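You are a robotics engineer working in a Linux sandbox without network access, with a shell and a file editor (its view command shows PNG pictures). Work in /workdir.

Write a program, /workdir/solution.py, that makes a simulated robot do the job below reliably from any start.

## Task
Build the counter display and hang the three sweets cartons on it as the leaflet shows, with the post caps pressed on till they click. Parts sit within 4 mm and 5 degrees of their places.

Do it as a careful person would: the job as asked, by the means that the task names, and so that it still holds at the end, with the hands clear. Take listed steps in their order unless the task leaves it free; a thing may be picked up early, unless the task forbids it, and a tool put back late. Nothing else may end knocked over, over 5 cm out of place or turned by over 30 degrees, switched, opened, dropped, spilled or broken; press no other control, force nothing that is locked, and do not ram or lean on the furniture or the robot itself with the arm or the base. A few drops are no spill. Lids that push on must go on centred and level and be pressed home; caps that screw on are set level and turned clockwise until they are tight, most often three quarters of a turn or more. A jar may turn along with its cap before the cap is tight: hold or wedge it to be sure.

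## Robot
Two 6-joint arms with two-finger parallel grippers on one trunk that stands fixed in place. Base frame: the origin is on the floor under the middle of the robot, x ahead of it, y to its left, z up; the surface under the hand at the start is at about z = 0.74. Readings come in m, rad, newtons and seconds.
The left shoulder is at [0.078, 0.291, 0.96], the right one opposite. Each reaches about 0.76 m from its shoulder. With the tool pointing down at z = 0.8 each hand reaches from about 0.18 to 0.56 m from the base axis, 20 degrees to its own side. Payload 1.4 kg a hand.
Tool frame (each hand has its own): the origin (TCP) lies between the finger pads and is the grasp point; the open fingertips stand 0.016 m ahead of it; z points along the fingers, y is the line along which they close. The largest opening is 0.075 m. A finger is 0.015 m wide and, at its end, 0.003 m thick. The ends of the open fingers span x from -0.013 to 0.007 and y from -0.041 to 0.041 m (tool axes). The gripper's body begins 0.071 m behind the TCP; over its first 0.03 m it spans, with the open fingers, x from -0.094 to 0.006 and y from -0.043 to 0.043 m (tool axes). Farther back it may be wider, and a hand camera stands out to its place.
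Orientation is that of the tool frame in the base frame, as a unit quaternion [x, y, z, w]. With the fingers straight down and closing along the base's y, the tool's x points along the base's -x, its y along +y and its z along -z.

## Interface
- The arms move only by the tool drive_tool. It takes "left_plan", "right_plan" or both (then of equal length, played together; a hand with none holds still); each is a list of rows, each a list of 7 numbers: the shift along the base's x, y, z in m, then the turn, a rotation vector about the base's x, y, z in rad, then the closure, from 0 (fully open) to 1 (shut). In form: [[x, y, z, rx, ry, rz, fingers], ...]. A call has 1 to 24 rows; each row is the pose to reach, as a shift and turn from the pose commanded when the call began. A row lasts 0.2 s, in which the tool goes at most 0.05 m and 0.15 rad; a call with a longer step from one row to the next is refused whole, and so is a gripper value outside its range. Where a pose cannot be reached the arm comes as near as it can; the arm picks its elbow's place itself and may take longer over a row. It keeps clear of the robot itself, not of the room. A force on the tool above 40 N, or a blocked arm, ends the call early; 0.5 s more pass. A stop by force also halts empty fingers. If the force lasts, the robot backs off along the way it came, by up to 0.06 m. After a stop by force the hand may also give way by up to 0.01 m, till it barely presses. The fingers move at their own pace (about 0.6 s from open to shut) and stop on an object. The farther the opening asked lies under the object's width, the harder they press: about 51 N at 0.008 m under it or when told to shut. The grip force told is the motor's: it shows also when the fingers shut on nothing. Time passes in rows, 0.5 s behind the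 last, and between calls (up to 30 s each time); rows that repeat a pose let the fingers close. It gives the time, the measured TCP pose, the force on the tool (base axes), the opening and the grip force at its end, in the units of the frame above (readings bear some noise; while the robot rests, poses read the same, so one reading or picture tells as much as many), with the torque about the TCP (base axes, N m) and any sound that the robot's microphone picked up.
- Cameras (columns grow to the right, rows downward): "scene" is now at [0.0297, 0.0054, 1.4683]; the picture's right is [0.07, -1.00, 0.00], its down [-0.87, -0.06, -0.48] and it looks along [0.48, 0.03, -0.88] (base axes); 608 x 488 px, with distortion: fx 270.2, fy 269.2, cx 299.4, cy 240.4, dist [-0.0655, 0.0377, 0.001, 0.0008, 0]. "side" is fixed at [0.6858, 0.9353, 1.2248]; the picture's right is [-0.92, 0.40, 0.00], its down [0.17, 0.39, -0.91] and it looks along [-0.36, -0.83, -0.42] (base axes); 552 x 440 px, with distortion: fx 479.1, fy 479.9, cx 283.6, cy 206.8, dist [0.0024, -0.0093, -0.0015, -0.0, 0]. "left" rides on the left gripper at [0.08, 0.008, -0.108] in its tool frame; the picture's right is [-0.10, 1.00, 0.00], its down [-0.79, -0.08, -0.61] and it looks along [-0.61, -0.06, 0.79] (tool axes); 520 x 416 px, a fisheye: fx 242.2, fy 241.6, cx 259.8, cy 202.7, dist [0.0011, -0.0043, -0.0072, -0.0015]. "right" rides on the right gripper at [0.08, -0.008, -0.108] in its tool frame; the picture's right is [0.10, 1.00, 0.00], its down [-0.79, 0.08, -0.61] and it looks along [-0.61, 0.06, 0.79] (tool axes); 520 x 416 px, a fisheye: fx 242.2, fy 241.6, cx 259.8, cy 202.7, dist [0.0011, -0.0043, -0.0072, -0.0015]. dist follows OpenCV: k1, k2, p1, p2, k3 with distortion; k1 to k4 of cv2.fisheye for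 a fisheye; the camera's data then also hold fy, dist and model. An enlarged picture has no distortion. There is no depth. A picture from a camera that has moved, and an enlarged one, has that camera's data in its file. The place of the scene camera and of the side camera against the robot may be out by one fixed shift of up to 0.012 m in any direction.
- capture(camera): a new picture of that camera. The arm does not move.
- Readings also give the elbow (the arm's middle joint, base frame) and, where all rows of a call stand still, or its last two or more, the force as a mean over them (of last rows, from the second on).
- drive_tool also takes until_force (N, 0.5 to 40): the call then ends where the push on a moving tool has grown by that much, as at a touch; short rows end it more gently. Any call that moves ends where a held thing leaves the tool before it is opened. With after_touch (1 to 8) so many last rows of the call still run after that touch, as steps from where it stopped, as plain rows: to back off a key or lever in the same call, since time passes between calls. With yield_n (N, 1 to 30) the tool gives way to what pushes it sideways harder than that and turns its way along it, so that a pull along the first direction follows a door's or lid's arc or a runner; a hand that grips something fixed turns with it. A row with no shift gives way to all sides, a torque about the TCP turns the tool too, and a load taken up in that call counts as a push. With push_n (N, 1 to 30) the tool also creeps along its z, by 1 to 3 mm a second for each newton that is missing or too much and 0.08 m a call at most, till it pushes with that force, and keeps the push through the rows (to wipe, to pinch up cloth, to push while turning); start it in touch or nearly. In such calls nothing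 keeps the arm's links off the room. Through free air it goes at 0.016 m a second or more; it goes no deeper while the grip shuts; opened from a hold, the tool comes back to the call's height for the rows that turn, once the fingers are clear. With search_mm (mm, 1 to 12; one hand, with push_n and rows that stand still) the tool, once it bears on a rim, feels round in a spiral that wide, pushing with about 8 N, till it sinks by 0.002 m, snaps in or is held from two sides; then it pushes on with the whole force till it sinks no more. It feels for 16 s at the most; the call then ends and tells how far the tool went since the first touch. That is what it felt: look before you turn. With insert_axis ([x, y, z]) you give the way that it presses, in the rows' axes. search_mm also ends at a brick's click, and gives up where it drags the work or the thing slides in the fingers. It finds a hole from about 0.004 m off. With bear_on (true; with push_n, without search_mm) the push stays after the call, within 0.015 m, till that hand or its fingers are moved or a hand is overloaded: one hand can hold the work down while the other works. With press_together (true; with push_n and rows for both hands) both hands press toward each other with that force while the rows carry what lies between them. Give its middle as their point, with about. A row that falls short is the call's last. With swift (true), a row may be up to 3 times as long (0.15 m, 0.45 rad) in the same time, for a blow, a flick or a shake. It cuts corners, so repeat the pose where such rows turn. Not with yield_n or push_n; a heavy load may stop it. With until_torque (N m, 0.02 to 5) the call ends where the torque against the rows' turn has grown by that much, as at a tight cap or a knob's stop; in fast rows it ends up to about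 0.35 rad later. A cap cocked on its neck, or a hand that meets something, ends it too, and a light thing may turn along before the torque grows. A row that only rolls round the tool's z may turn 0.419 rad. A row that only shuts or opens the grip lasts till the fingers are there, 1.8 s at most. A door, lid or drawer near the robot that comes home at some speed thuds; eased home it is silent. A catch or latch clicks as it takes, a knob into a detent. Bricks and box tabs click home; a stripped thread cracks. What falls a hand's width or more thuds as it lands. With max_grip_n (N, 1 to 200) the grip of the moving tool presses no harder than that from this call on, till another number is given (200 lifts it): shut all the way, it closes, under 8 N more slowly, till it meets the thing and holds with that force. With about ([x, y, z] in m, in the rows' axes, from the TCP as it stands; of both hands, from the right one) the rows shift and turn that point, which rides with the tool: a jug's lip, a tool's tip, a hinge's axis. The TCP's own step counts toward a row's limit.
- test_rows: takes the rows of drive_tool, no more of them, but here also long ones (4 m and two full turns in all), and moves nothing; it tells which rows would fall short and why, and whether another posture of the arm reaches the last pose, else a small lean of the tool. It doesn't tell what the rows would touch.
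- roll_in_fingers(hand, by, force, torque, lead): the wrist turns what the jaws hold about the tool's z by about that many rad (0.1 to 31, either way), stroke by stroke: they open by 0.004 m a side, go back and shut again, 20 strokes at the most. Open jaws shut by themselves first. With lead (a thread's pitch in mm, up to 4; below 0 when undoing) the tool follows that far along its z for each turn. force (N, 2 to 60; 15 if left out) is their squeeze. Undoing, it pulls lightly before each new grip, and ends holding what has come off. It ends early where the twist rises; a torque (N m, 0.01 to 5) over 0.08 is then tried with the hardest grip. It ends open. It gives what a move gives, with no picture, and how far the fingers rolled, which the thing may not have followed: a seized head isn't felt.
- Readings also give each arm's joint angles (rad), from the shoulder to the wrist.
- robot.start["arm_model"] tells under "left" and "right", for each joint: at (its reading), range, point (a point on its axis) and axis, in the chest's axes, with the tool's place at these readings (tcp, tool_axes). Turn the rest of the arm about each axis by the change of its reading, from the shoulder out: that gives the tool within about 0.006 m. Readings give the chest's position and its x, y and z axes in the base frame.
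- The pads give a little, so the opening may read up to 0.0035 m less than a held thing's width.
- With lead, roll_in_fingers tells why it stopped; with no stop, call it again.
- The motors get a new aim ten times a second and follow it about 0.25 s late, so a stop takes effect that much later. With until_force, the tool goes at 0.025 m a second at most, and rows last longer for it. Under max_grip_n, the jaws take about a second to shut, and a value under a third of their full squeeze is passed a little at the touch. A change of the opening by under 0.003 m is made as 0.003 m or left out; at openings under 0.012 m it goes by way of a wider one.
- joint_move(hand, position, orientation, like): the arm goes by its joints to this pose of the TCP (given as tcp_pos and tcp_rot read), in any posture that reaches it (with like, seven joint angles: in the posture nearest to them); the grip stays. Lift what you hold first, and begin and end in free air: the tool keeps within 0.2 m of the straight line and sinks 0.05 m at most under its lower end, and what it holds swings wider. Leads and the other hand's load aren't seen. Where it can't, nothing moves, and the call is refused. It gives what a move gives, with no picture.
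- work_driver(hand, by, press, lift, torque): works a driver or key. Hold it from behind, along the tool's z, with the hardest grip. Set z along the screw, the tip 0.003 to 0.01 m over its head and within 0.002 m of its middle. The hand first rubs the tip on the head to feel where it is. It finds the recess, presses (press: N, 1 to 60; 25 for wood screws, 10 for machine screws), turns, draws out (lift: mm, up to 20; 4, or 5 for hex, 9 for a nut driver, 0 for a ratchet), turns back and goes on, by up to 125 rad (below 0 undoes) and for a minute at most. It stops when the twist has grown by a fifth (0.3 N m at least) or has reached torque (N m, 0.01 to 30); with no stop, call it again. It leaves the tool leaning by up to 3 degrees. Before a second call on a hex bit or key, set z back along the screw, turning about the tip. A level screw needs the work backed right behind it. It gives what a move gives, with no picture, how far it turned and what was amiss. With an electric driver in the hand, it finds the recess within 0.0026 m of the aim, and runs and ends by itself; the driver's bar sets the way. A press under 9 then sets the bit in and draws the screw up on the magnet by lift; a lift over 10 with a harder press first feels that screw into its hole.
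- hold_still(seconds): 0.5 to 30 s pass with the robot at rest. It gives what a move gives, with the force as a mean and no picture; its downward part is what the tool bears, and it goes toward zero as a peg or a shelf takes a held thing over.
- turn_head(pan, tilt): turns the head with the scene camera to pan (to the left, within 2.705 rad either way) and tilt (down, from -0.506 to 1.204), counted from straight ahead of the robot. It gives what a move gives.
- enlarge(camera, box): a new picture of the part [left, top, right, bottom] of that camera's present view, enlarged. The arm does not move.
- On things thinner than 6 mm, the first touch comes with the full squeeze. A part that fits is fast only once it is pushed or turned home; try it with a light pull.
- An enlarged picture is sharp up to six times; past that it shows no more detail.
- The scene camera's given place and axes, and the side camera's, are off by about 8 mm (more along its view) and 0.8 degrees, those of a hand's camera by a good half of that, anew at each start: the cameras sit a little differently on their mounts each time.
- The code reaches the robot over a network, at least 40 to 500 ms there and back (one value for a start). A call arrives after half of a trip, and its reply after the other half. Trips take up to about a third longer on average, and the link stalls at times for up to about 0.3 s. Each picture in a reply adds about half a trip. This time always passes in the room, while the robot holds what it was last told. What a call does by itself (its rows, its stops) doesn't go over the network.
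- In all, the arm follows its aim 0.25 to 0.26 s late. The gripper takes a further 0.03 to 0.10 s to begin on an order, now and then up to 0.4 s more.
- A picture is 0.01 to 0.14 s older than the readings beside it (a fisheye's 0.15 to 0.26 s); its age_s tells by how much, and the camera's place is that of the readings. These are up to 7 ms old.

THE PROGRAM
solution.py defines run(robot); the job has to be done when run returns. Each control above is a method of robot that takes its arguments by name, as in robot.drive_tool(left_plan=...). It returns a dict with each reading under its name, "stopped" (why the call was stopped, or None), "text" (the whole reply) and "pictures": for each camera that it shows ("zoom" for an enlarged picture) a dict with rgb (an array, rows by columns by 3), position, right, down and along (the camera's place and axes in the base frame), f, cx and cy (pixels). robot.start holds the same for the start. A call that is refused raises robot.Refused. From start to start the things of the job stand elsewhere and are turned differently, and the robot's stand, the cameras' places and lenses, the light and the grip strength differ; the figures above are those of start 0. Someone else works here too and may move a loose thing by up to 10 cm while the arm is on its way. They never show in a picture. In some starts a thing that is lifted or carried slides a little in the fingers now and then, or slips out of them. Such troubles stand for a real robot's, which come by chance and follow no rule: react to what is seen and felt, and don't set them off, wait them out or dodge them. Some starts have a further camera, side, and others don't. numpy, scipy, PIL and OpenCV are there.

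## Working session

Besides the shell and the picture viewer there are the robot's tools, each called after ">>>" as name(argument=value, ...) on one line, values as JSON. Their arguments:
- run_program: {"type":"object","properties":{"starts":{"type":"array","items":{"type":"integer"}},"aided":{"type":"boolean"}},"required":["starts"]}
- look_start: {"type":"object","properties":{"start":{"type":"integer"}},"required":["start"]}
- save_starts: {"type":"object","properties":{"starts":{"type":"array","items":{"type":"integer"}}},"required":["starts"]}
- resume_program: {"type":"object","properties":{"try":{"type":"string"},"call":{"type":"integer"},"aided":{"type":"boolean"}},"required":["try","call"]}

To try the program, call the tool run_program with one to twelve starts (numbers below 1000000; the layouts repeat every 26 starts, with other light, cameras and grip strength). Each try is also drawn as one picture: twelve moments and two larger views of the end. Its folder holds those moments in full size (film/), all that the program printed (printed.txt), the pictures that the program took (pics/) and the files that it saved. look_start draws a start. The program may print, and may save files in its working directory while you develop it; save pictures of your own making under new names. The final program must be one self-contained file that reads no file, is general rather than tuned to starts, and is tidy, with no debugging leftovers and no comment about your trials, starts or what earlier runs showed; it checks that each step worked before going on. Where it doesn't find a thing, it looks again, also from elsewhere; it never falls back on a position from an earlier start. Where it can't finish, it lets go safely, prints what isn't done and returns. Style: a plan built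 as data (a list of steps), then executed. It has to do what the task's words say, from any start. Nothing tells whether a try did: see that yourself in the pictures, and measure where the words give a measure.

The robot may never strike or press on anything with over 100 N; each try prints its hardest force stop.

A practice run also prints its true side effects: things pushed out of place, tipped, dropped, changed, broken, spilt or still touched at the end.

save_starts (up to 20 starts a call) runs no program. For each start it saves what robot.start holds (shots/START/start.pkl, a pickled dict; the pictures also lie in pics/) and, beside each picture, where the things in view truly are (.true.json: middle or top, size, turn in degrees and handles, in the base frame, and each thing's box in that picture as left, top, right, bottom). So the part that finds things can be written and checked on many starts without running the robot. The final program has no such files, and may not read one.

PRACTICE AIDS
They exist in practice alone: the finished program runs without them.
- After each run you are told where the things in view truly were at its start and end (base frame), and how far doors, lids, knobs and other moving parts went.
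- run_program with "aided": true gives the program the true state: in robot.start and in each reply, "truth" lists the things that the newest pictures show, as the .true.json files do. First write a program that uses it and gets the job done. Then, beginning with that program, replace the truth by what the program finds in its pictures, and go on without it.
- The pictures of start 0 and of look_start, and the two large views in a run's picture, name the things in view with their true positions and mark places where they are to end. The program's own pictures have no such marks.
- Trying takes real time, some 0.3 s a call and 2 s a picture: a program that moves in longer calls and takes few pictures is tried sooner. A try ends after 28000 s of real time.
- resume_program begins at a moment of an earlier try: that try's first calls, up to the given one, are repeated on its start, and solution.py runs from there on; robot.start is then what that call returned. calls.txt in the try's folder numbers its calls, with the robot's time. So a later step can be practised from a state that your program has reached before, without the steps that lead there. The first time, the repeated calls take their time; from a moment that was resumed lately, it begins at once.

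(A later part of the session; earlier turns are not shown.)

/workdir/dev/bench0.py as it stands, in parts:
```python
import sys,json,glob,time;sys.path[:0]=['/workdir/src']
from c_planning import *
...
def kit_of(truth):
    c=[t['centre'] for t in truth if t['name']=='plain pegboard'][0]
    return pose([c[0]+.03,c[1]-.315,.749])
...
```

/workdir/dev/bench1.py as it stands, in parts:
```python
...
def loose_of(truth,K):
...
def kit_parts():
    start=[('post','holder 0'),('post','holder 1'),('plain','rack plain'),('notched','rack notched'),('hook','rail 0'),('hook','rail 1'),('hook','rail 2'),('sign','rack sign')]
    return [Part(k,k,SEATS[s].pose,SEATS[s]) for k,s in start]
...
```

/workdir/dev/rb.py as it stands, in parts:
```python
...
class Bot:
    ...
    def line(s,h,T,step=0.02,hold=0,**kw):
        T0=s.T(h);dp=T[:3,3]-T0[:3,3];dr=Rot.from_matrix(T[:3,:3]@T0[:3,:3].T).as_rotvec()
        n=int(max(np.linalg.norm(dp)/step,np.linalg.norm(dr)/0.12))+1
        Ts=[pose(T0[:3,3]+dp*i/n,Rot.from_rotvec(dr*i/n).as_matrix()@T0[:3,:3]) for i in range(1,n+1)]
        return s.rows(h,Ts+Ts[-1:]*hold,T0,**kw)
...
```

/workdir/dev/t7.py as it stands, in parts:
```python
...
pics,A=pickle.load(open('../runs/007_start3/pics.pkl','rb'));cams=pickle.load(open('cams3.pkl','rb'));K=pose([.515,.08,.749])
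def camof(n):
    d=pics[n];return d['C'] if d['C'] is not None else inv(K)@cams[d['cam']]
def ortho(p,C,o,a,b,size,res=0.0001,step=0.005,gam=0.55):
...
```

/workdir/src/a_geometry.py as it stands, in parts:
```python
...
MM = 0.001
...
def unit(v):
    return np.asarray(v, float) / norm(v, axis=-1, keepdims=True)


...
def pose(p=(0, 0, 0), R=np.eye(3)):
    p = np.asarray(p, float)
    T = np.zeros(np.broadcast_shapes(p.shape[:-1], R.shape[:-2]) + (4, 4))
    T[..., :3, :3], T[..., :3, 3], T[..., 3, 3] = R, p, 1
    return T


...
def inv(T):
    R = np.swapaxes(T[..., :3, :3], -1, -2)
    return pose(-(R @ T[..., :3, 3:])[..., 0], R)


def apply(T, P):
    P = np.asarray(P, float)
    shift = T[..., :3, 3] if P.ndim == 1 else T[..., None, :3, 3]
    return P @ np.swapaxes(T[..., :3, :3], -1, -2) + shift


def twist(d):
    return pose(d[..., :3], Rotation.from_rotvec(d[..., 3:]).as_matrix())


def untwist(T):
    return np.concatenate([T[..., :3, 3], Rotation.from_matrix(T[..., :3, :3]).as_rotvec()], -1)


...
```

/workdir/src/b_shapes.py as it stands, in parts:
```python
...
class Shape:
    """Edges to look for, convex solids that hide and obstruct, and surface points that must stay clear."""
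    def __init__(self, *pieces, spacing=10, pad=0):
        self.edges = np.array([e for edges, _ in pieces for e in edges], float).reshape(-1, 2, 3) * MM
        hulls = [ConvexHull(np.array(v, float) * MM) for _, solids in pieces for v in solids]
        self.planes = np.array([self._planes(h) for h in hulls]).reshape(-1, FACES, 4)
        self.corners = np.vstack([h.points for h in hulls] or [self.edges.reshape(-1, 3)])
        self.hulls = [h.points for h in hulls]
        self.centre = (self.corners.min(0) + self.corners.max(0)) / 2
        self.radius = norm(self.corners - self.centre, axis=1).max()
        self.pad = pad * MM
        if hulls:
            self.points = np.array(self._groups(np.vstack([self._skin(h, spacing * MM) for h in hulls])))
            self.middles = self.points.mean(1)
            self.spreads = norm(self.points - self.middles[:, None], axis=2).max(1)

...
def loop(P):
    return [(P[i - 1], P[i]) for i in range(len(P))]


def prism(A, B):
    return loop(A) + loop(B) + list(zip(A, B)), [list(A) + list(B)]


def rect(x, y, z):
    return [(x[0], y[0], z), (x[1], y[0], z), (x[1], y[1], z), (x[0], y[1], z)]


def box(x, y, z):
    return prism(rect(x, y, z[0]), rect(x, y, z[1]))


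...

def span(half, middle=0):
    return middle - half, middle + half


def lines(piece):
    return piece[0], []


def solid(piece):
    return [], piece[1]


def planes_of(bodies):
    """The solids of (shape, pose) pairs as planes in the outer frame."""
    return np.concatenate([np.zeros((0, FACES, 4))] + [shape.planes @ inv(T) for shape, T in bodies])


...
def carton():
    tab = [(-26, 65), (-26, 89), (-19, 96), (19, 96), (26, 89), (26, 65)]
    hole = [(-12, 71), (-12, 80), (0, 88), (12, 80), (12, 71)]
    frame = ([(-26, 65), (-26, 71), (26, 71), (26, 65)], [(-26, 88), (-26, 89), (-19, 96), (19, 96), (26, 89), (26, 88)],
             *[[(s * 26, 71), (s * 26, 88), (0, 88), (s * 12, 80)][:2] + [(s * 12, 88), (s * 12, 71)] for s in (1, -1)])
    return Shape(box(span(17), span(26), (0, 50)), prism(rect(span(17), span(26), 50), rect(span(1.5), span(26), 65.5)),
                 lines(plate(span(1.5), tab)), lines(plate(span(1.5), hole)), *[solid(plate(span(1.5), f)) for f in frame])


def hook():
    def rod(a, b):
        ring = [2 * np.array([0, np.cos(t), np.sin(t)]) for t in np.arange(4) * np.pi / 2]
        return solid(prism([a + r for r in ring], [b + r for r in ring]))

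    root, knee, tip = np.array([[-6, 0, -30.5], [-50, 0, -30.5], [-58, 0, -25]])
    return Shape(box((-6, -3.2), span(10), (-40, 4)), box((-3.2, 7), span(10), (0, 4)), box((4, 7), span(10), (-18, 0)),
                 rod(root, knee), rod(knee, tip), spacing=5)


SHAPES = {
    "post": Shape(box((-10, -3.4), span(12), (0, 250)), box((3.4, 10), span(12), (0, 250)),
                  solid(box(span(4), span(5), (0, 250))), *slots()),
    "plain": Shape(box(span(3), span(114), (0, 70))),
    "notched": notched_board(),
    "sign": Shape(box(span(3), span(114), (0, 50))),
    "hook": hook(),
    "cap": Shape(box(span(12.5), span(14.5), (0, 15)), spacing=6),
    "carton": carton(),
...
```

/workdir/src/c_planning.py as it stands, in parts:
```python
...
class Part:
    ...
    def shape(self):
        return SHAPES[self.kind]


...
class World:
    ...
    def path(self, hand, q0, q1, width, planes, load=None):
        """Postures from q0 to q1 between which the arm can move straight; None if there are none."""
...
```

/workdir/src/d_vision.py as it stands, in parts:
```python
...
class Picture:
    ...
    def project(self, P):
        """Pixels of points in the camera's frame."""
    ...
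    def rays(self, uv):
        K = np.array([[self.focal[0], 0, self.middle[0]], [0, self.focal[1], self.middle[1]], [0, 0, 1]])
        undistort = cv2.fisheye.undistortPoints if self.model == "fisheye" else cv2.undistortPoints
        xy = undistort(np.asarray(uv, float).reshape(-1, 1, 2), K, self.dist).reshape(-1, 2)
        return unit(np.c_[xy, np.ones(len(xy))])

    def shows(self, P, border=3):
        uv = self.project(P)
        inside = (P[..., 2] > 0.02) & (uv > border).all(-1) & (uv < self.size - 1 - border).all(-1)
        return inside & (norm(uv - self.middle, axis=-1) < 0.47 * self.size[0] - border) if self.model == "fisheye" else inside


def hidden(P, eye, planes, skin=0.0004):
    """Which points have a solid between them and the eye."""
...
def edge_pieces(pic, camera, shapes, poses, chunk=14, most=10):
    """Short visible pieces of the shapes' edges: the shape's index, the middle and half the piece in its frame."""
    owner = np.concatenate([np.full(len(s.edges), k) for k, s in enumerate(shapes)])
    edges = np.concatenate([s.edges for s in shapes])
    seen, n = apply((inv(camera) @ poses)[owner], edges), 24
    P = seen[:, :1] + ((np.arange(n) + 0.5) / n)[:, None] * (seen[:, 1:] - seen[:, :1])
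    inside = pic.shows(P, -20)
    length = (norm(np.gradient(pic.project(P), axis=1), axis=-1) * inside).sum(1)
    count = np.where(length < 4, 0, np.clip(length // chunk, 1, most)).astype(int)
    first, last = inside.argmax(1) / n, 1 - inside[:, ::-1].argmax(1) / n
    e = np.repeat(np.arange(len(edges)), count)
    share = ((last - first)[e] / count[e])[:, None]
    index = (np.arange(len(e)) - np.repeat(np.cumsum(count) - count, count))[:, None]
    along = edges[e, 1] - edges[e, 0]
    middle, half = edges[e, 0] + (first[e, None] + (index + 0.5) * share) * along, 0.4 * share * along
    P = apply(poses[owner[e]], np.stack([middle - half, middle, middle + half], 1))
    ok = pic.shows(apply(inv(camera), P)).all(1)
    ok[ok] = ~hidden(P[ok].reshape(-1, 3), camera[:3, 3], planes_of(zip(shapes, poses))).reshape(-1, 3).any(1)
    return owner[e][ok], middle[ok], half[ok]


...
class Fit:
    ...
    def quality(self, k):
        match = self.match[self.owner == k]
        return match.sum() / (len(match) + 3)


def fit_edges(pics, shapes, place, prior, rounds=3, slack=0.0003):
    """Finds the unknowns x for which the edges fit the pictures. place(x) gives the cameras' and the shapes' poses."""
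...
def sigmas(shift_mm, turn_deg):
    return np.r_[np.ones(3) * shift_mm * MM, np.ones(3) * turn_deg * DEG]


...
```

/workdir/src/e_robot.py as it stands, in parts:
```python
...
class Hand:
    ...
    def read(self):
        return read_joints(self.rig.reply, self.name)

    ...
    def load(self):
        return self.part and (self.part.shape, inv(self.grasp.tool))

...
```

View /tmp/a.png

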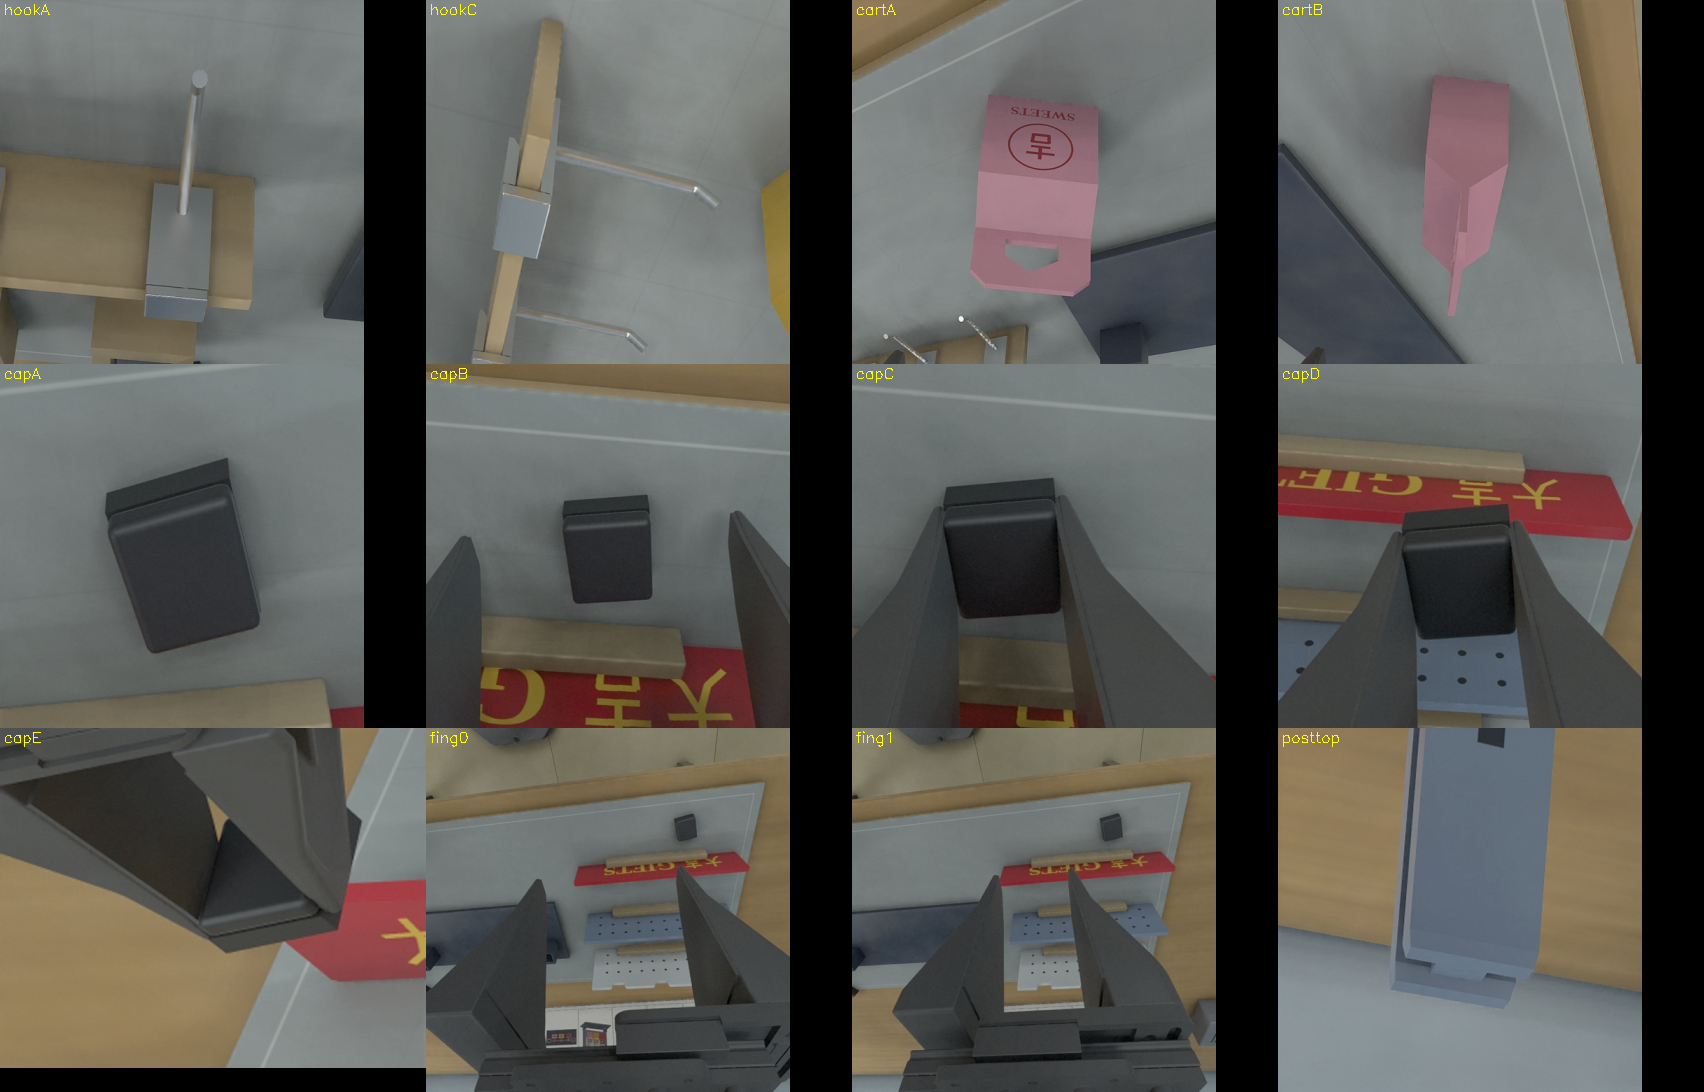

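```bash
cd /workdir; cat > dev/draw.py <<'E'
import sys;sys.path[:0]=['/workdir/src']
from d_vision import *
np.set_printoptions(precision=4,suppress=True,linewidth=170)
def overlay(pic,camera,shapes,poses,k=1.0,mark=(),gam=0.7,text=''):
    im=(255*(pic.rgb[:,:,::-1]/255.)**gam).astype(np.uint8)
    im=cv2.resize(im,None,fx=k,fy=k,interpolation=cv2.INTER_CUBIC if k>=1 else cv2.INTER_AREA)
    poses=np.array(poses)
    if len(shapes):
        o,m,h=edge_pieces(pic,camera,shapes,poses,chunk=10,most=20)
        if len(o):
            uv=pic.project(apply(inv(camera)@poses[o],np.stack([m-h*.7,m+h*.7],1)))
            for i,(a,b) in zip(o,((uv+.5)*k-.5)*16):
                cv2.line(im,tuple(a.round().astype(int).tolist()),tuple(b.round().astype(int).tolist()),(0,255,255) if i in mark else (0,255,0),1,cv2.LINE_AA,4)
    cv2.putText(im,text,(3,13),0,.45,(0,0,0),3);cv2.putText(im,text,(3,13),0,.45,(255,255,255),1)
    return im
def tile(ims,cols,out='/tmp/a.png'):
    h=max(i.shape[0] for i in ims);w=max(i.shape[1] for i in ims);rows=(len(ims)+cols-1)//cols
    M=np.zeros((rows*h,cols*w,3),np.uint8)
    for k,i in enumerate(ims): M[k//cols*h:k//cols*h+i.shape[0],k%cols*w:k%cols*w+i.shape[1]]=i
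    cv2.imwrite(out,M)
E
cat > dev/f0.py <<'E'
from draw import *
from bench1 import *
import pickle
def find_kit(pic):
    """Where the foot is, roughly: the one dark rectangle of its size with lighter mat all round."""
    cell = 5 * MM
    x, y = np.meshgrid(np.arange(0.15, 0.85, cell), np.arange(-0.55, 0.55, cell), indexing="ij")
    uv = pic.project(apply(inv(pic.told), np.stack([x, y, np.full_like(x, MAT_Z * MM + 0.005)], -1))).astype(np.float32)
    light = np.log(cv2.remap(pic.smooth, uv, None, cv2.INTER_LINEAR, borderMode=cv2.BORDER_REPLICATE)[..., 1])
    best = []
    for yaw in range(-20, 21, 4):
        u, v = rot(Z, -yaw * DEG)[:2, :2] @ (np.mgrid[-30:31, -42:43].reshape(2, -1) * 5)
        beyond = np.maximum(np.abs(u) - 65, np.abs(v) - 150).reshape(61, 85)
        inner, outer = (beyond < 0) & (beyond > -20), (beyond > 0) & (beyond < 20)
        contrast = cv2.filter2D(light, -1, outer / outer.sum() - inner / inner.sum())
        k = contrast.argmax()
        best.append((contrast.flat[k], x.flat[k], y.flat[k], yaw))
    c, x, y, yaw = max(best)
    return c,pose([x, y, MAT_Z * MM], rot(Z, yaw * DEG))
if __name__=='__main__':
  for s in range(26,35):
    L=pickle.load(open(f'../runs/008_start{s}/log.pkl','rb'));tr=L[3][2]['truth'];K=kit_of(tr)
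    pic=Picture(L[3][2]['pictures']['scene']);t=time.time()
    c,k=find_kit(pic);print(s,'%.2f'%c,untwist(inv(K)@k),end=' ')
    parts=kit_parts();shapes=[BOARD,TRUNK]+[p.shape for p in parts];poses=np.array([np.eye(4),inv(k)]+[p.pose for p in parts])
    head=inv(k)@pic.told
    # unknown: the kit's pose
    f=fit_edges([pic],shapes,lambda x:([twist(x)@head],poses),np.diag(np.r_[.008,.008,.008,.015,.015,.04]**2))
    head=twist(f.x)@head;q0=f.quality(0)
    tiles=[Picture(L[i][2]['pictures']['zoom']) for i in range(4,12)]
    f=fit_edges(tiles,shapes,lambda x:([twist(x)@head]*8,poses),np.diag(sigmas(3,.5)**2))
    h2=twist(f.x)@head
    print('%.2f'%q0,np.round([f.quality(i) for i in range(10)],2),f.x*1000,'%.1fs'%(time.time()-t))
    print('    cam err',untwist(inv(pic.told)@K@h2)*[1e3,1e3,1e3,57.3,57.3,57.3])
    pickle.dump(h2,open(f'/tmp/head{s}.pkl','wb'))
    if s==27: tile([overlay(p,h2,shapes,poses,.9) for p in tiles[1:7]],3)
E
cd dev; python f0.py
```

```text
26 0.48 [-0.005 -0.005  0.     0.     0.     0.   ] 0.52 [0.58 0.   0.75 0.75 0.66 0.72 0.39 0.35 0.39 0.64] [ 0.1346  0.3494 -1.2013 -1.1822 -1.9669 -1.7947] 0.4s
    cam err [-2.3507  0.1427 -5.2426  0.1826 -0.1884  0.1655]
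27 0.43 [0.005 0.005 0.    0.    0.    0.   ] 0.50 [0.58 0.   0.71 0.74 0.57 0.63 0.38 0.35 0.35 0.56] [-0.2732  0.4182 -1.1262 -1.0632  1.9753 -1.8788] 0.4s
    cam err [-0.4374 -2.7483  3.4156 -0.5399  0.458   0.1102]
28 0.42 [0.01 0.01 0.   0.   0.   0.  ] 0.48 [0.56 0.   0.7  0.76 0.55 0.59 0.4  0.34 0.38 0.55] [-0.1572  0.3832 -1.002  -1.7278 -0.2501 -1.988 ] 0.4s
    cam err [-2.9729  5.1957 -1.9875 -0.2535  0.626  -0.8322]
29 0.46 [0.    0.005 0.    0.    0.    0.   ] 0.50 [0.57 0.   0.72 0.73 0.56 0.6  0.45 0.37 0.41 0.55] [-0.1496  0.1738 -0.9249 -0.498  -0.6693 -1.1949] 0.4s
    cam err [ 0.8232 -6.2384  4.5121 -0.4411  0.134   0.0405]
30 0.45 [-0.005  0.015  0.     0.     0.     0.   ] 0.48 [0.57 0.   0.72 0.74 0.62 0.66 0.41 0.36 0.32 0.64] [ 0.0813 -0.1859 -1.403   0.2594  3.9599 -0.4714] 0.4s
    cam err [ 0.7728 -2.1042  2.6685 -0.0771  0.8528  0.0189]
31 0.48 [0.    0.005 0.    0.    0.    0.   ] 0.50 [0.56 0.   0.74 0.75 0.59 0.7  0.34 0.31 0.33 0.58] [ 0.1776  0.5332 -1.2472 -1.5024 -1.49   -1.6949] 0.3s
    cam err [-0.6419  4.1455 -2.4204  0.2242  0.299   0.184 ]
32 0.47 [-0.015 -0.005  0.     0.     0.     0.   ] 0.47 [0.57 0.   0.72 0.73 0.58 0.61 0.37 0.34 0.33 0.58] [ 0.1452  0.4205 -1.1917 -0.8093 -1.5417 -1.2363] 0.3s
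    cam err [ 0.2402 -1.3472  8.1105  0.6483 -0.2766  0.5581]
33 0.42 [0.   0.02 0.   0.   0.   0.  ] 0.45 [0.55 0.   0.68 0.73 0.45 0.63 0.38 0.37 0.39 0.55] [-0.0188  0.2929 -1.6851 -0.2016  0.1059 -1.5826] 0.4s
    cam err [ 3.7236  7.3579 13.3835  0.4331  0.8808  0.1441]
34 0.44 [-0.005 -0.005  0.     0.     0.     0.   ] 0.52 [0.6  0.   0.62 0.72 0.66 0.66 0.48 0.41 0.39 0.58] [ 0.067   0.4253 -1.4627 -1.2852  0.1278 -1.1716] 0.4s
    cam err [-2.9517 -4.2835  0.3922  0.1337 -0.2176 -0.1882]
```

View /tmp/a.png

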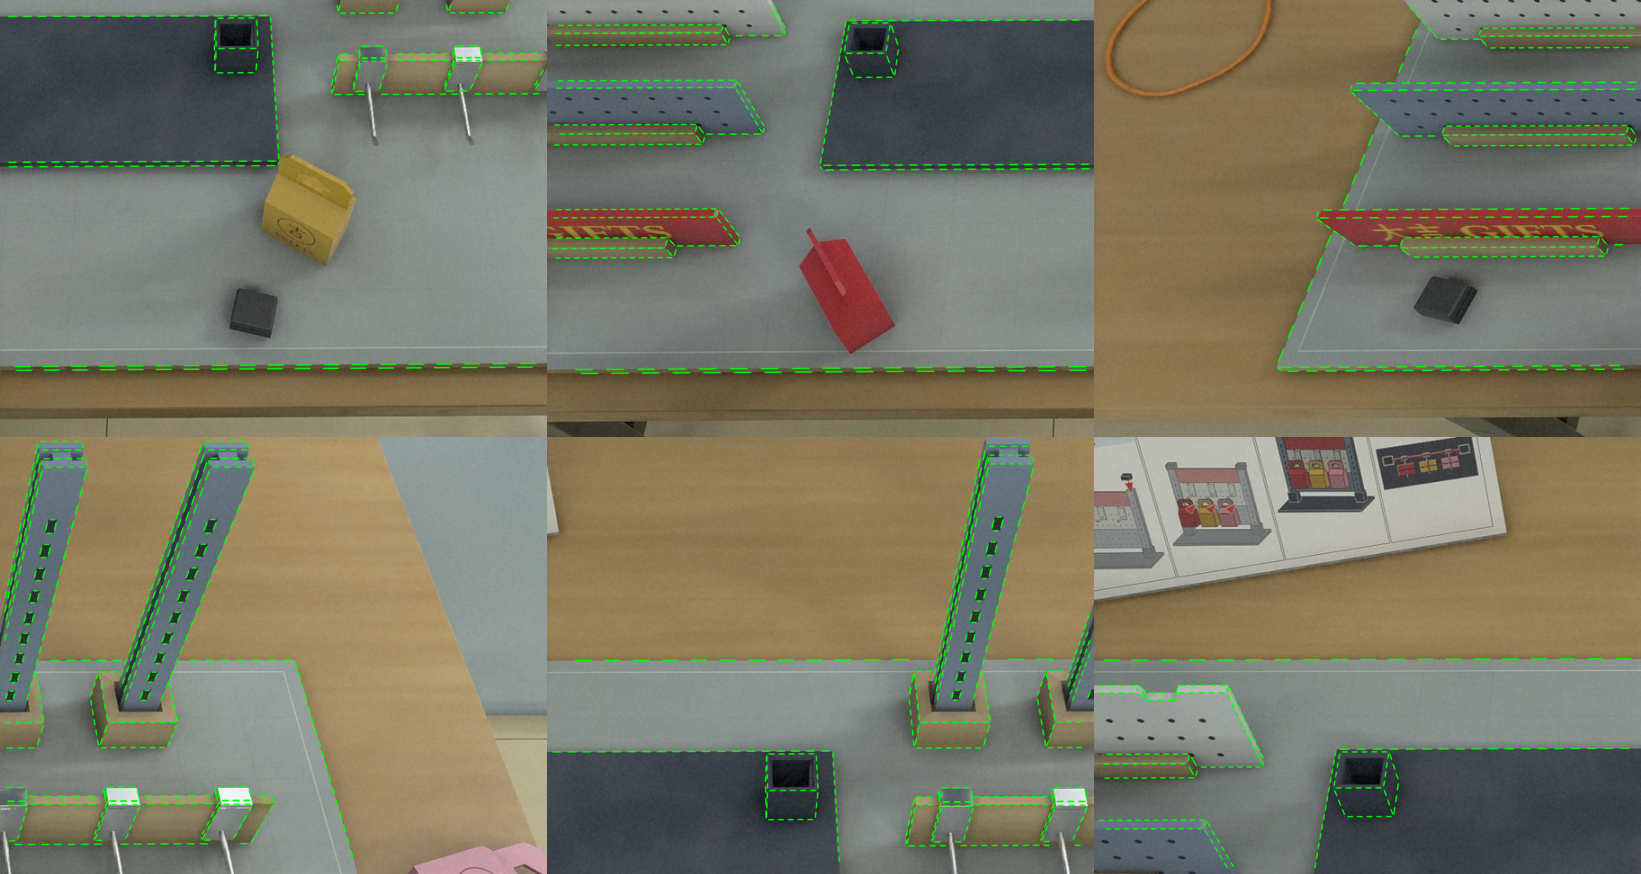

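```bash
cd /workdir/dev; cat > f1.py <<'E'
from draw import *
from bench1 import *
import pickle
import matplotlib; matplotlib.use('Agg'); import matplotlib.pyplot as plt
E
python -c "import matplotlib" ; cat > f1.py <<'E'
from draw import *
from bench1 import *
import pickle
A=np.full((900,1500,3),255,np.uint8)
def put(c,col):
    l=np.log(c+3.)
    for ox,(a,b) in ((0,(l[:,0]-l[:,1],l[:,2]-l[:,1])),(800,(l[:,2]-l[:,0]+.7,l[:,1]-np.log(103)+.4))):
        x=(ox+150+a*300).astype(int).clip(0,1499);y=(300-b*250).astype(int).clip(0,899);A[y,x]=col
cols={'red':(0,0,255),'yellow':(0,190,230),'pink':(255,0,255),None:(0,0,0)}
S={k:[] for k in cols};rest=[]
for s in range(26,35):
    L=pickle.load(open(f'../runs/008_start{s}/log.pkl','rb'));tr=L[3][2]['truth'];K=kit_of(tr);head=pickle.load(open(f'/tmp/head{s}.pkl','rb'))
    loose=[p for p in loose_of(tr,K) if abs(p.pose[2,2])>.99]
    tiles=[Picture(L[i][2]['pictures']['zoom']) for i in range(4,12)]
    matc=[]
    for pic in tiles:
        P=np.random.uniform([-.2,-.44,0],[-.08,.2,0],(500,3));P=apply(inv(head),P);P=P[pic.shows(P)];uv=pic.project(P).astype(int);matc.append(pic.rgb[uv[:,1],uv[:,0]])
    print(s,[np.median(m,0) for m in matc if len(m)>30]);mat=np.median(np.vstack(matc),0)
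    for pic in tiles:
        rgb=cv2.GaussianBlur(pic.rgb.astype(np.float32),(0,0),1.2)/mat*100
        uv=np.mgrid[0:pic.size[0]:3,0:pic.size[1]:3].reshape(2,-1).T;r=pic.rays(uv)@head[:3,:3].T
        P=head[:3,3]+r*((-.009-head[2,3])/r[:,2:]);c=rgb[uv[:,1],uv[:,0]]
        free=(P[:,0]>-.24)&(P[:,0]<.3)&(P[:,1]>-.55)&(P[:,1]<.52)
        for p in loose_of(tr,K):
            if p.pose[2,2]>.99: S[p.colour].append(c[hidden(P,head[:3,3],planes_of([(p.shape,p.pose)]),.001)])
            free&=~hidden(P,head[:3,3],planes_of([(Shape(solid(box(span(55),span(55),span(55)))),pose(apply(p.pose,p.shape.centre)))]))
        free&=~hidden(P,head[:3,3],planes_of([(SHAPES['sign'],SEATS['rack sign'].pose),(Shape(box(span(65),span(150),(0,45))),np.eye(4))]),-.002)
        rest.append(c[free][::2])
put(np.vstack(rest),(0,170,0))
for k in cols: put(np.vstack(S[k]),cols[k])
for v in np.arange(-.5,2.1,.25):
    for ox in (0,800): cv2.line(A,(int(ox+150+v*300),0),(int(ox+150+v*300),900),(200,200,200));cv2.putText(A,'%.2f'%(v-.7*(ox>0)),(int(ox+150+v*300),12),0,.4,(0,0,0))
for v in np.arange(-2.25,1.1,.25):
    cv2.line(A,(0,int(300-v*250)),(1500,int(300-v*250)),(200,200,200));cv2.putText(A,'%.2f'%v,(0,int(300-v*250)),0,.4,(0,0,0));cv2.putText(A,'%.2f'%(v-.4),(760,int(300-v*250)),0,.4,(0,0,0))
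cv2.imwrite('/tmp/a.png',A)
E
python f1.py
```

```text
26 [array([ 96., 111., 109.]), array([ 97., 111., 111.]), array([ 93. , 108.5, 109. ])]
27 [array([109., 119., 113.]), array([102., 109., 104.]), array([100., 105., 100.])]
28 [array([ 98., 103.,  98.]), array([91., 95., 91.]), array([91., 92., 88.])]
29 [array([90.5, 92. , 88. ]), array([90. , 95. , 93.5]), array([86., 93., 91.])]
30 [array([84., 89., 85.]), array([78., 82., 78.]), array([79., 84., 80.])]
31 [array([73., 85., 87.]), array([78., 91., 94.]), array([69., 81., 84.])]
32 [array([72. , 79.5, 78. ]), array([72., 75., 72.]), array([74., 81., 81.])]
33 [array([72.5, 87. , 92.5]), array([78., 92., 98.]), array([ 82.,  98., 106.])]
34 [array([102. , 120. , 131.5]), array([ 91. , 103. , 110.5]), array([ 90. , 106.5, 116. ])]Traceback (most recent call last):
  File "<string>", line 1, in <module>
    import matplotlib
ModuleNotFoundError: No module named 'matplotlib'
```

View /tmp/a.png

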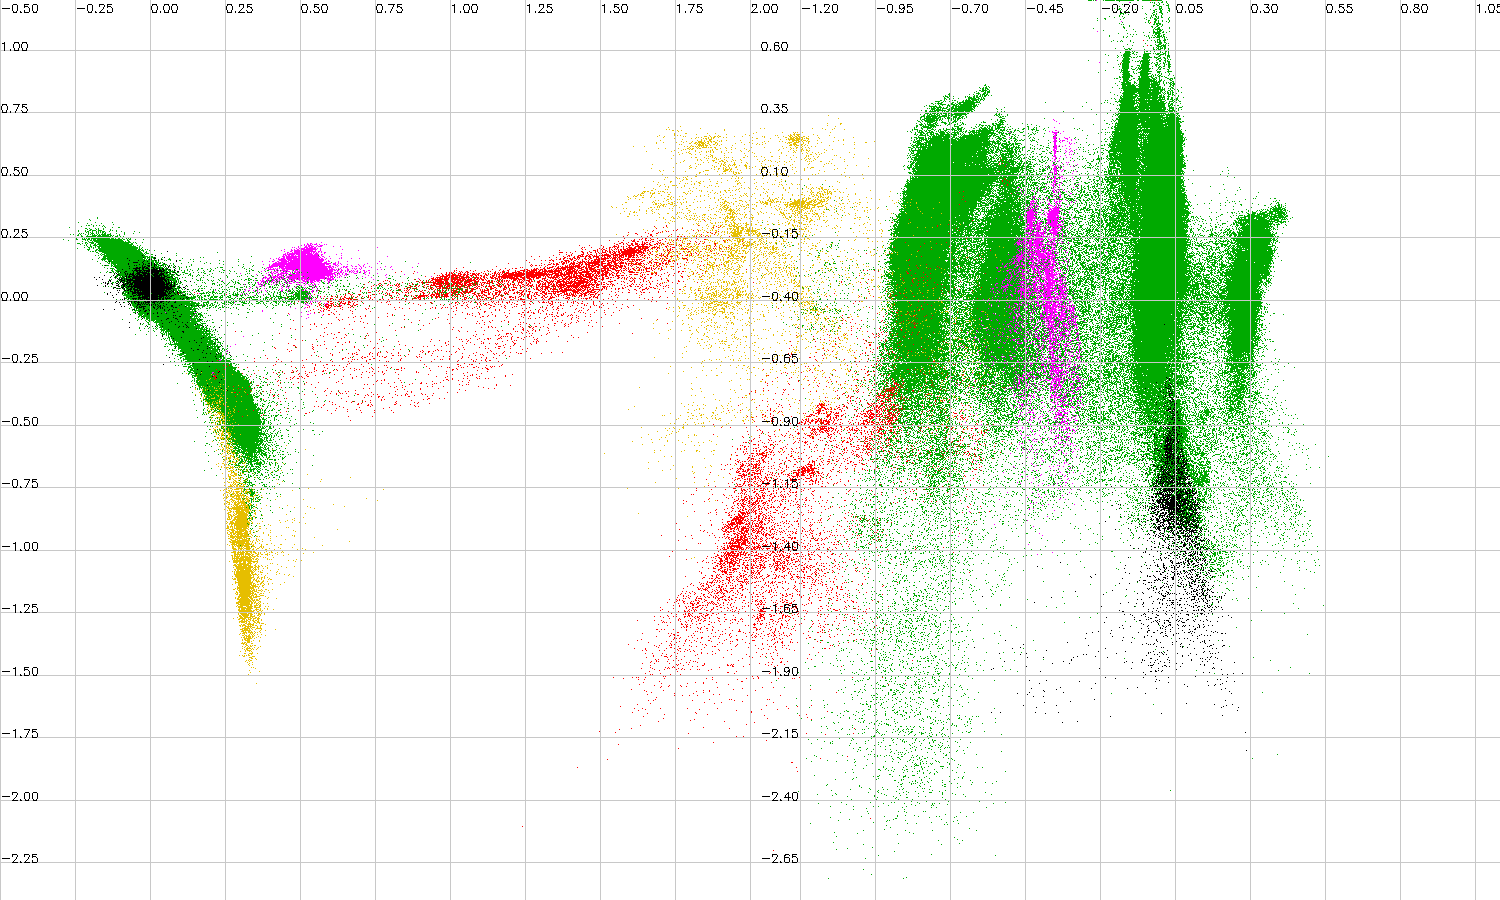

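```bash
cd /workdir/dev; cat > t9.py <<'E'
# half-pixel convention: whole vs zoom
from draw import *
import pickle
for s in (26,30):
    L=pickle.load(open(f'../runs/008_start{s}/log.pkl','rb'));W=Picture(L[3][2]['pictures']['scene'])
    for i in (5,6,9,11):
        z=Picture(L[i][2]['pictures']['zoom'])
        uv=np.stack(np.meshgrid(np.arange(z.size[0]),np.arange(z.size[1])),-1).reshape(-1,2)
        m=W.project(z.rays(uv)).reshape(z.size[1],z.size[0],2).astype(np.float32)
        a=cv2.remap(W.rgb[...,1].astype(np.float32),m,None,cv2.INTER_CUBIC);b=cv2.GaussianBlur(z.rgb[...,1].astype(np.float32),(0,0),2.5)
        M=np.eye(2,3,dtype=np.float32);cc,M=cv2.findTransformECC(a,b,M,cv2.MOTION_TRANSLATION)
        print(s,i,'%.3f'%cc,M[:,2]*W.focal[0]/z.focal[0])
E
python t9.py; cat > t10.py <<'E'
from t7 import *
cart=pose([-.153,-.118,0],rot(Z,np.radians(61)))
ims=[ortho(pics['hookC']['p'],camof('hookC'),(.015,-.36,.06),-X,-Z,(.085,.06),.00012),
ortho(pics['hookC']['p'],camof('hookC'),(.015,-.37,.06),-X,-Z,(.085,.06),.00012),
ortho(pics['hookA']['p'],camof('hookA'),(.01,-.20,.0195),-Y,-X,(.04,.08),.00015),
ortho(pics['cartA']['p'],inv(cart)@camof('cartA'),(-.04,.0015,.105),X,-Z,(.08,.06),.00012)]
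print(camof('hookC')[:3,3],camof('hookA')[:3,3])
tile(ims,2,'/tmp/a.png')
E
python t10.py
```

```text
26 5 0.980 [-0.066  -0.0208]
26 6 0.975 [-0.3107 -0.1942]
26 9 0.976 [-0.1249 -0.0488]
26 11 0.976 [-0.0695 -0.1238]
30 5 0.973 [-0.0716 -0.0866]
30 6 0.975 [-0.3446 -0.2323]
30 9 0.970 [-0.1142 -0.0805]
30 11 0.980 [-0.0392 -0.0993]
[ 0.01 -0.5   0.21] [-0.18 -0.23  0.17]
```

View /tmp/a.png

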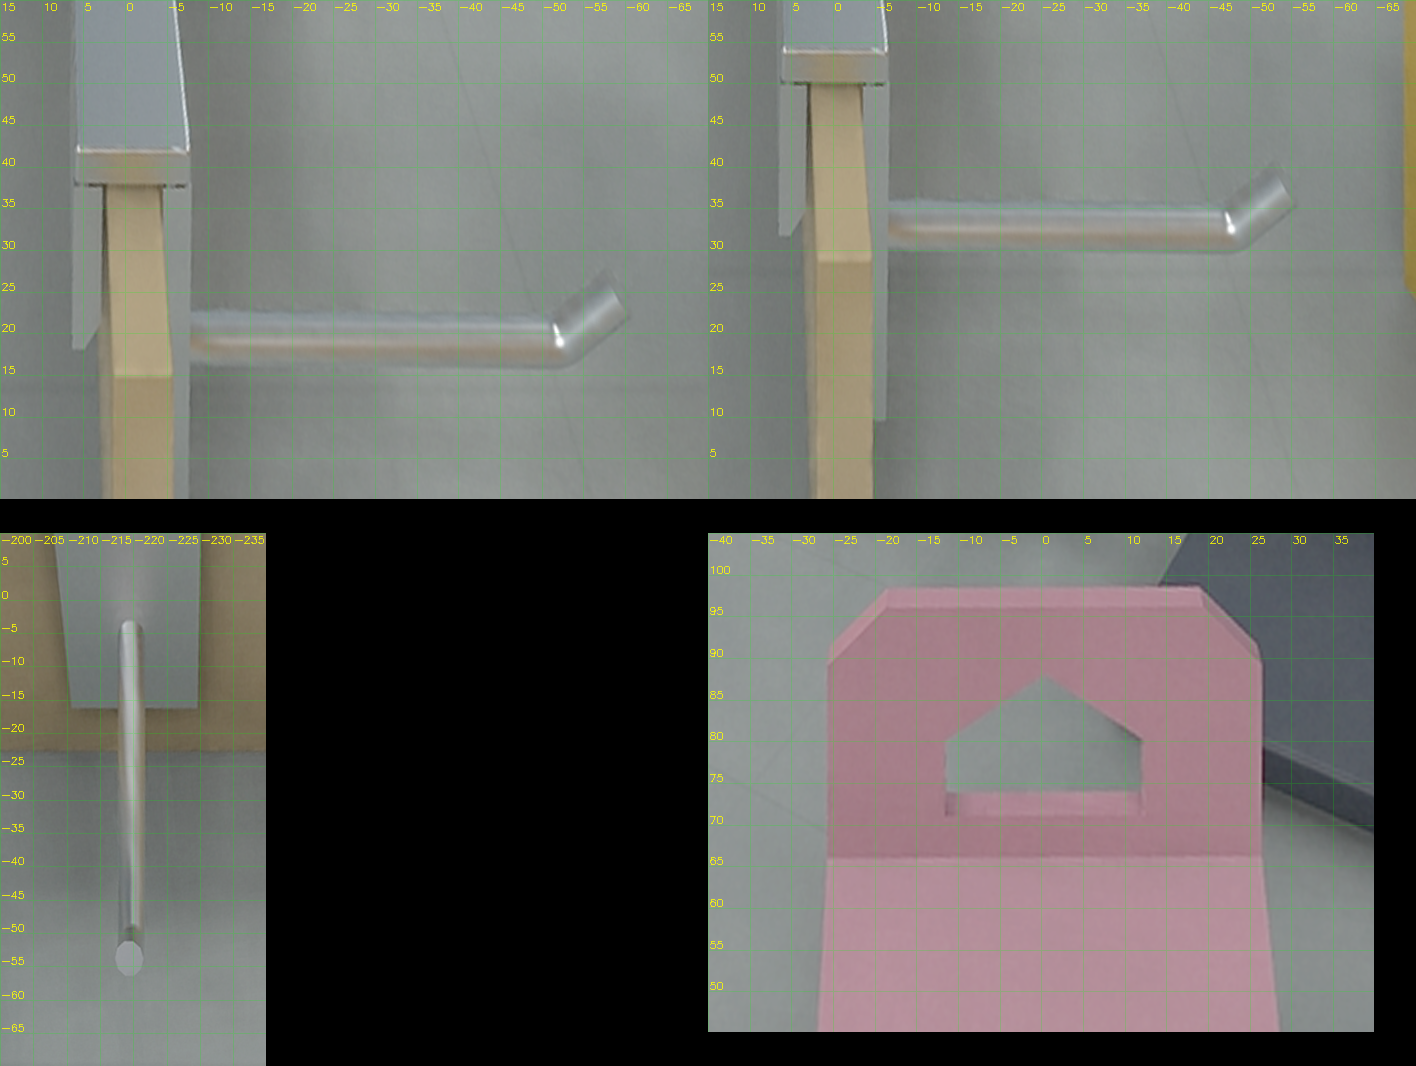

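```bash
cd /workdir; python - <<'E'
import re
p='src/b_shapes.py';s=open(p).read()
s=s.replace('''        self.edges = np.array([e for edges, _ in pieces for e in edges], float).reshape(-1, 2, 3) * MM
''','''        edges = [e for edges, _ in pieces for e in edges]
        self.edges = np.array([e[:2] for e in edges], float).reshape(-1, 2, 3) * MM
        self.radii = np.array([e[2] if len(e) > 2 else 0 for e in edges]) * MM
''')
s=s.replace('''def span(half''','''def rounded(edges, radius):
    """The outlines of rods along these edges, which lie to either side as seen from the camera."""
    return [(a, b, s * radius) for a, b in edges for s in (1, -1)]


def span(half''')
a=s.index('def hook():');b=s.index('SHAPES = {')
s=s[:a]+'''def hook():
    def rod(a, b):
        ring = [2 * np.array([0, np.cos(t), np.sin(t)]) for t in np.arange(4) * np.pi / 2]
        return rounded([(a, b)], 2), [[end + r for end in (a, b) for r in ring]]

    root, knee, tip = np.array([[-6.7, 0, -30], [-52.8, 0, -30], [-59.4, 0, -24.8]])
    return Shape(box((-6.7, -3.7), span(10), (-40, 0)), box(span(6.7), span(10), (0, 4)), box((3.7, 6.7), span(10), (-17, 0)),
                 rod(root, knee), rod(knee, tip), spacing=5)


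def cap():
    crown = rounded(loop(rect(span(11), span(13), 13.5)), 1.5)
    mouth = loop(rect(span(10.4), span(12.4), 0))
    return Shape(lines(box(span(12.5), span(14.5), (0, 12))), (crown + mouth, []), solid(box(span(12.5), span(14.5), (0, 12))),
                 solid(prism(rect(span(12.5), span(14.5), 12), rect(span(11.5), span(13.5), 15))), spacing=6)


'''+s[b:]
s=s.replace('"cap": Shape(box(span(12.5), span(14.5), (0, 15)), spacing=6),','"cap": cap(),')
s=s.replace('''*[[(s * 26, 71), (s * 26, 88), (0, 88), (s * 12, 80)][:2] + [(s * 12, 88), (s * 12, 71)] for s in (1, -1)])''','''*[[(s * 26, 71), (s * 26, 88), (s * 12, 88), (s * 12, 71)] for s in (1, -1)])''')
open(p,'w').write(s)
p='src/d_vision.py';s=open(p).read()
s=s.replace('''    edges = np.concatenate([s.edges for s in shapes])
''','''    edges, radii = np.concatenate([s.edges for s in shapes]), np.concatenate([s.radii for s in shapes])
''')
s=s.replace('''    P = apply(poses[owner[e]], np.stack([middle - half''','''    middle += radii[e, None] * unit(np.cross(along, middle - (inv(poses) @ camera)[owner[e], :3, 3]))
    P = apply(poses[owner[e]], np.stack([middle - half''')
open(p,'w').write(s)
E
cd dev; cat > f2.py <<'E'
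from draw import *
from bench1 import *
import pickle
ims=[]
for s in (32,33,34):
    L=pickle.load(open(f'../runs/008_start{s}/log.pkl','rb'));tr=L[3][2]['truth'];K=kit_of(tr);head=pickle.load(open(f'/tmp/head{s}.pkl','rb'))
    tiles=[Picture(L[i][2]['pictures']['zoom']) for i in range(4,12)]
    for t in tr:
        if t['name']=='post cap':
            print(s,t);P=apply(inv(K@head),t['centre'])
            for p in tiles:
                if p.shows(P[None],30)[0]:
                    u,v=p.project(P).astype(int);c=cv2.getRectSubPix(p.rgb,(100,100),(float(u),float(v)));ims.append(cv2.resize((255*(c[:,:,::-1]/255.)**.5).astype(np.uint8),None,fx=3,fy=3,interpolation=cv2.INTER_CUBIC));break
tile(ims,6)
E
python f2.py
```

```text
32 {'name': 'post cap', 'centre': [0.213, -0.083, 0.757], 'size': [0.029, 0.025, 0.015], 'yaw': -140.0, 'tilt': 0, 'foot_top_z': [0.749, 0.764]}
32 {'name': 'post cap', 'centre': [0.581, -0.02, 0.752], 'size': [0.029, 0.025, 0.015], 'yaw': -79.0, 'tilt': 90, 'foot_top_z': [0.74, 0.765]}
33 {'name': 'post cap', 'centre': [0.187, 0.374, 0.752], 'size': [0.029, 0.025, 0.015], 'yaw': 87.0, 'tilt': 90, 'foot_top_z': [0.74, 0.765]}
33 {'name': 'post cap', 'centre': [0.479, -0.196, 0.757], 'size': [0.029, 0.025, 0.015], 'yaw': -37.0, 'tilt': 0, 'foot_top_z': [0.749, 0.764]}
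34 {'name': 'post cap', 'centre': [0.371, -0.025, 0.757], 'size': [0.029, 0.025, 0.015], 'yaw': -91.0, 'tilt': 0, 'foot_top_z': [0.749, 0.764]}
34 {'name': 'post cap', 'centre': [0.301, 0.246, 0.755], 'size': [0.029, 0.025, 0.015], 'yaw': 53.0, 'tilt': 27, 'foot_top_z': [0.74, 0.77]}
```

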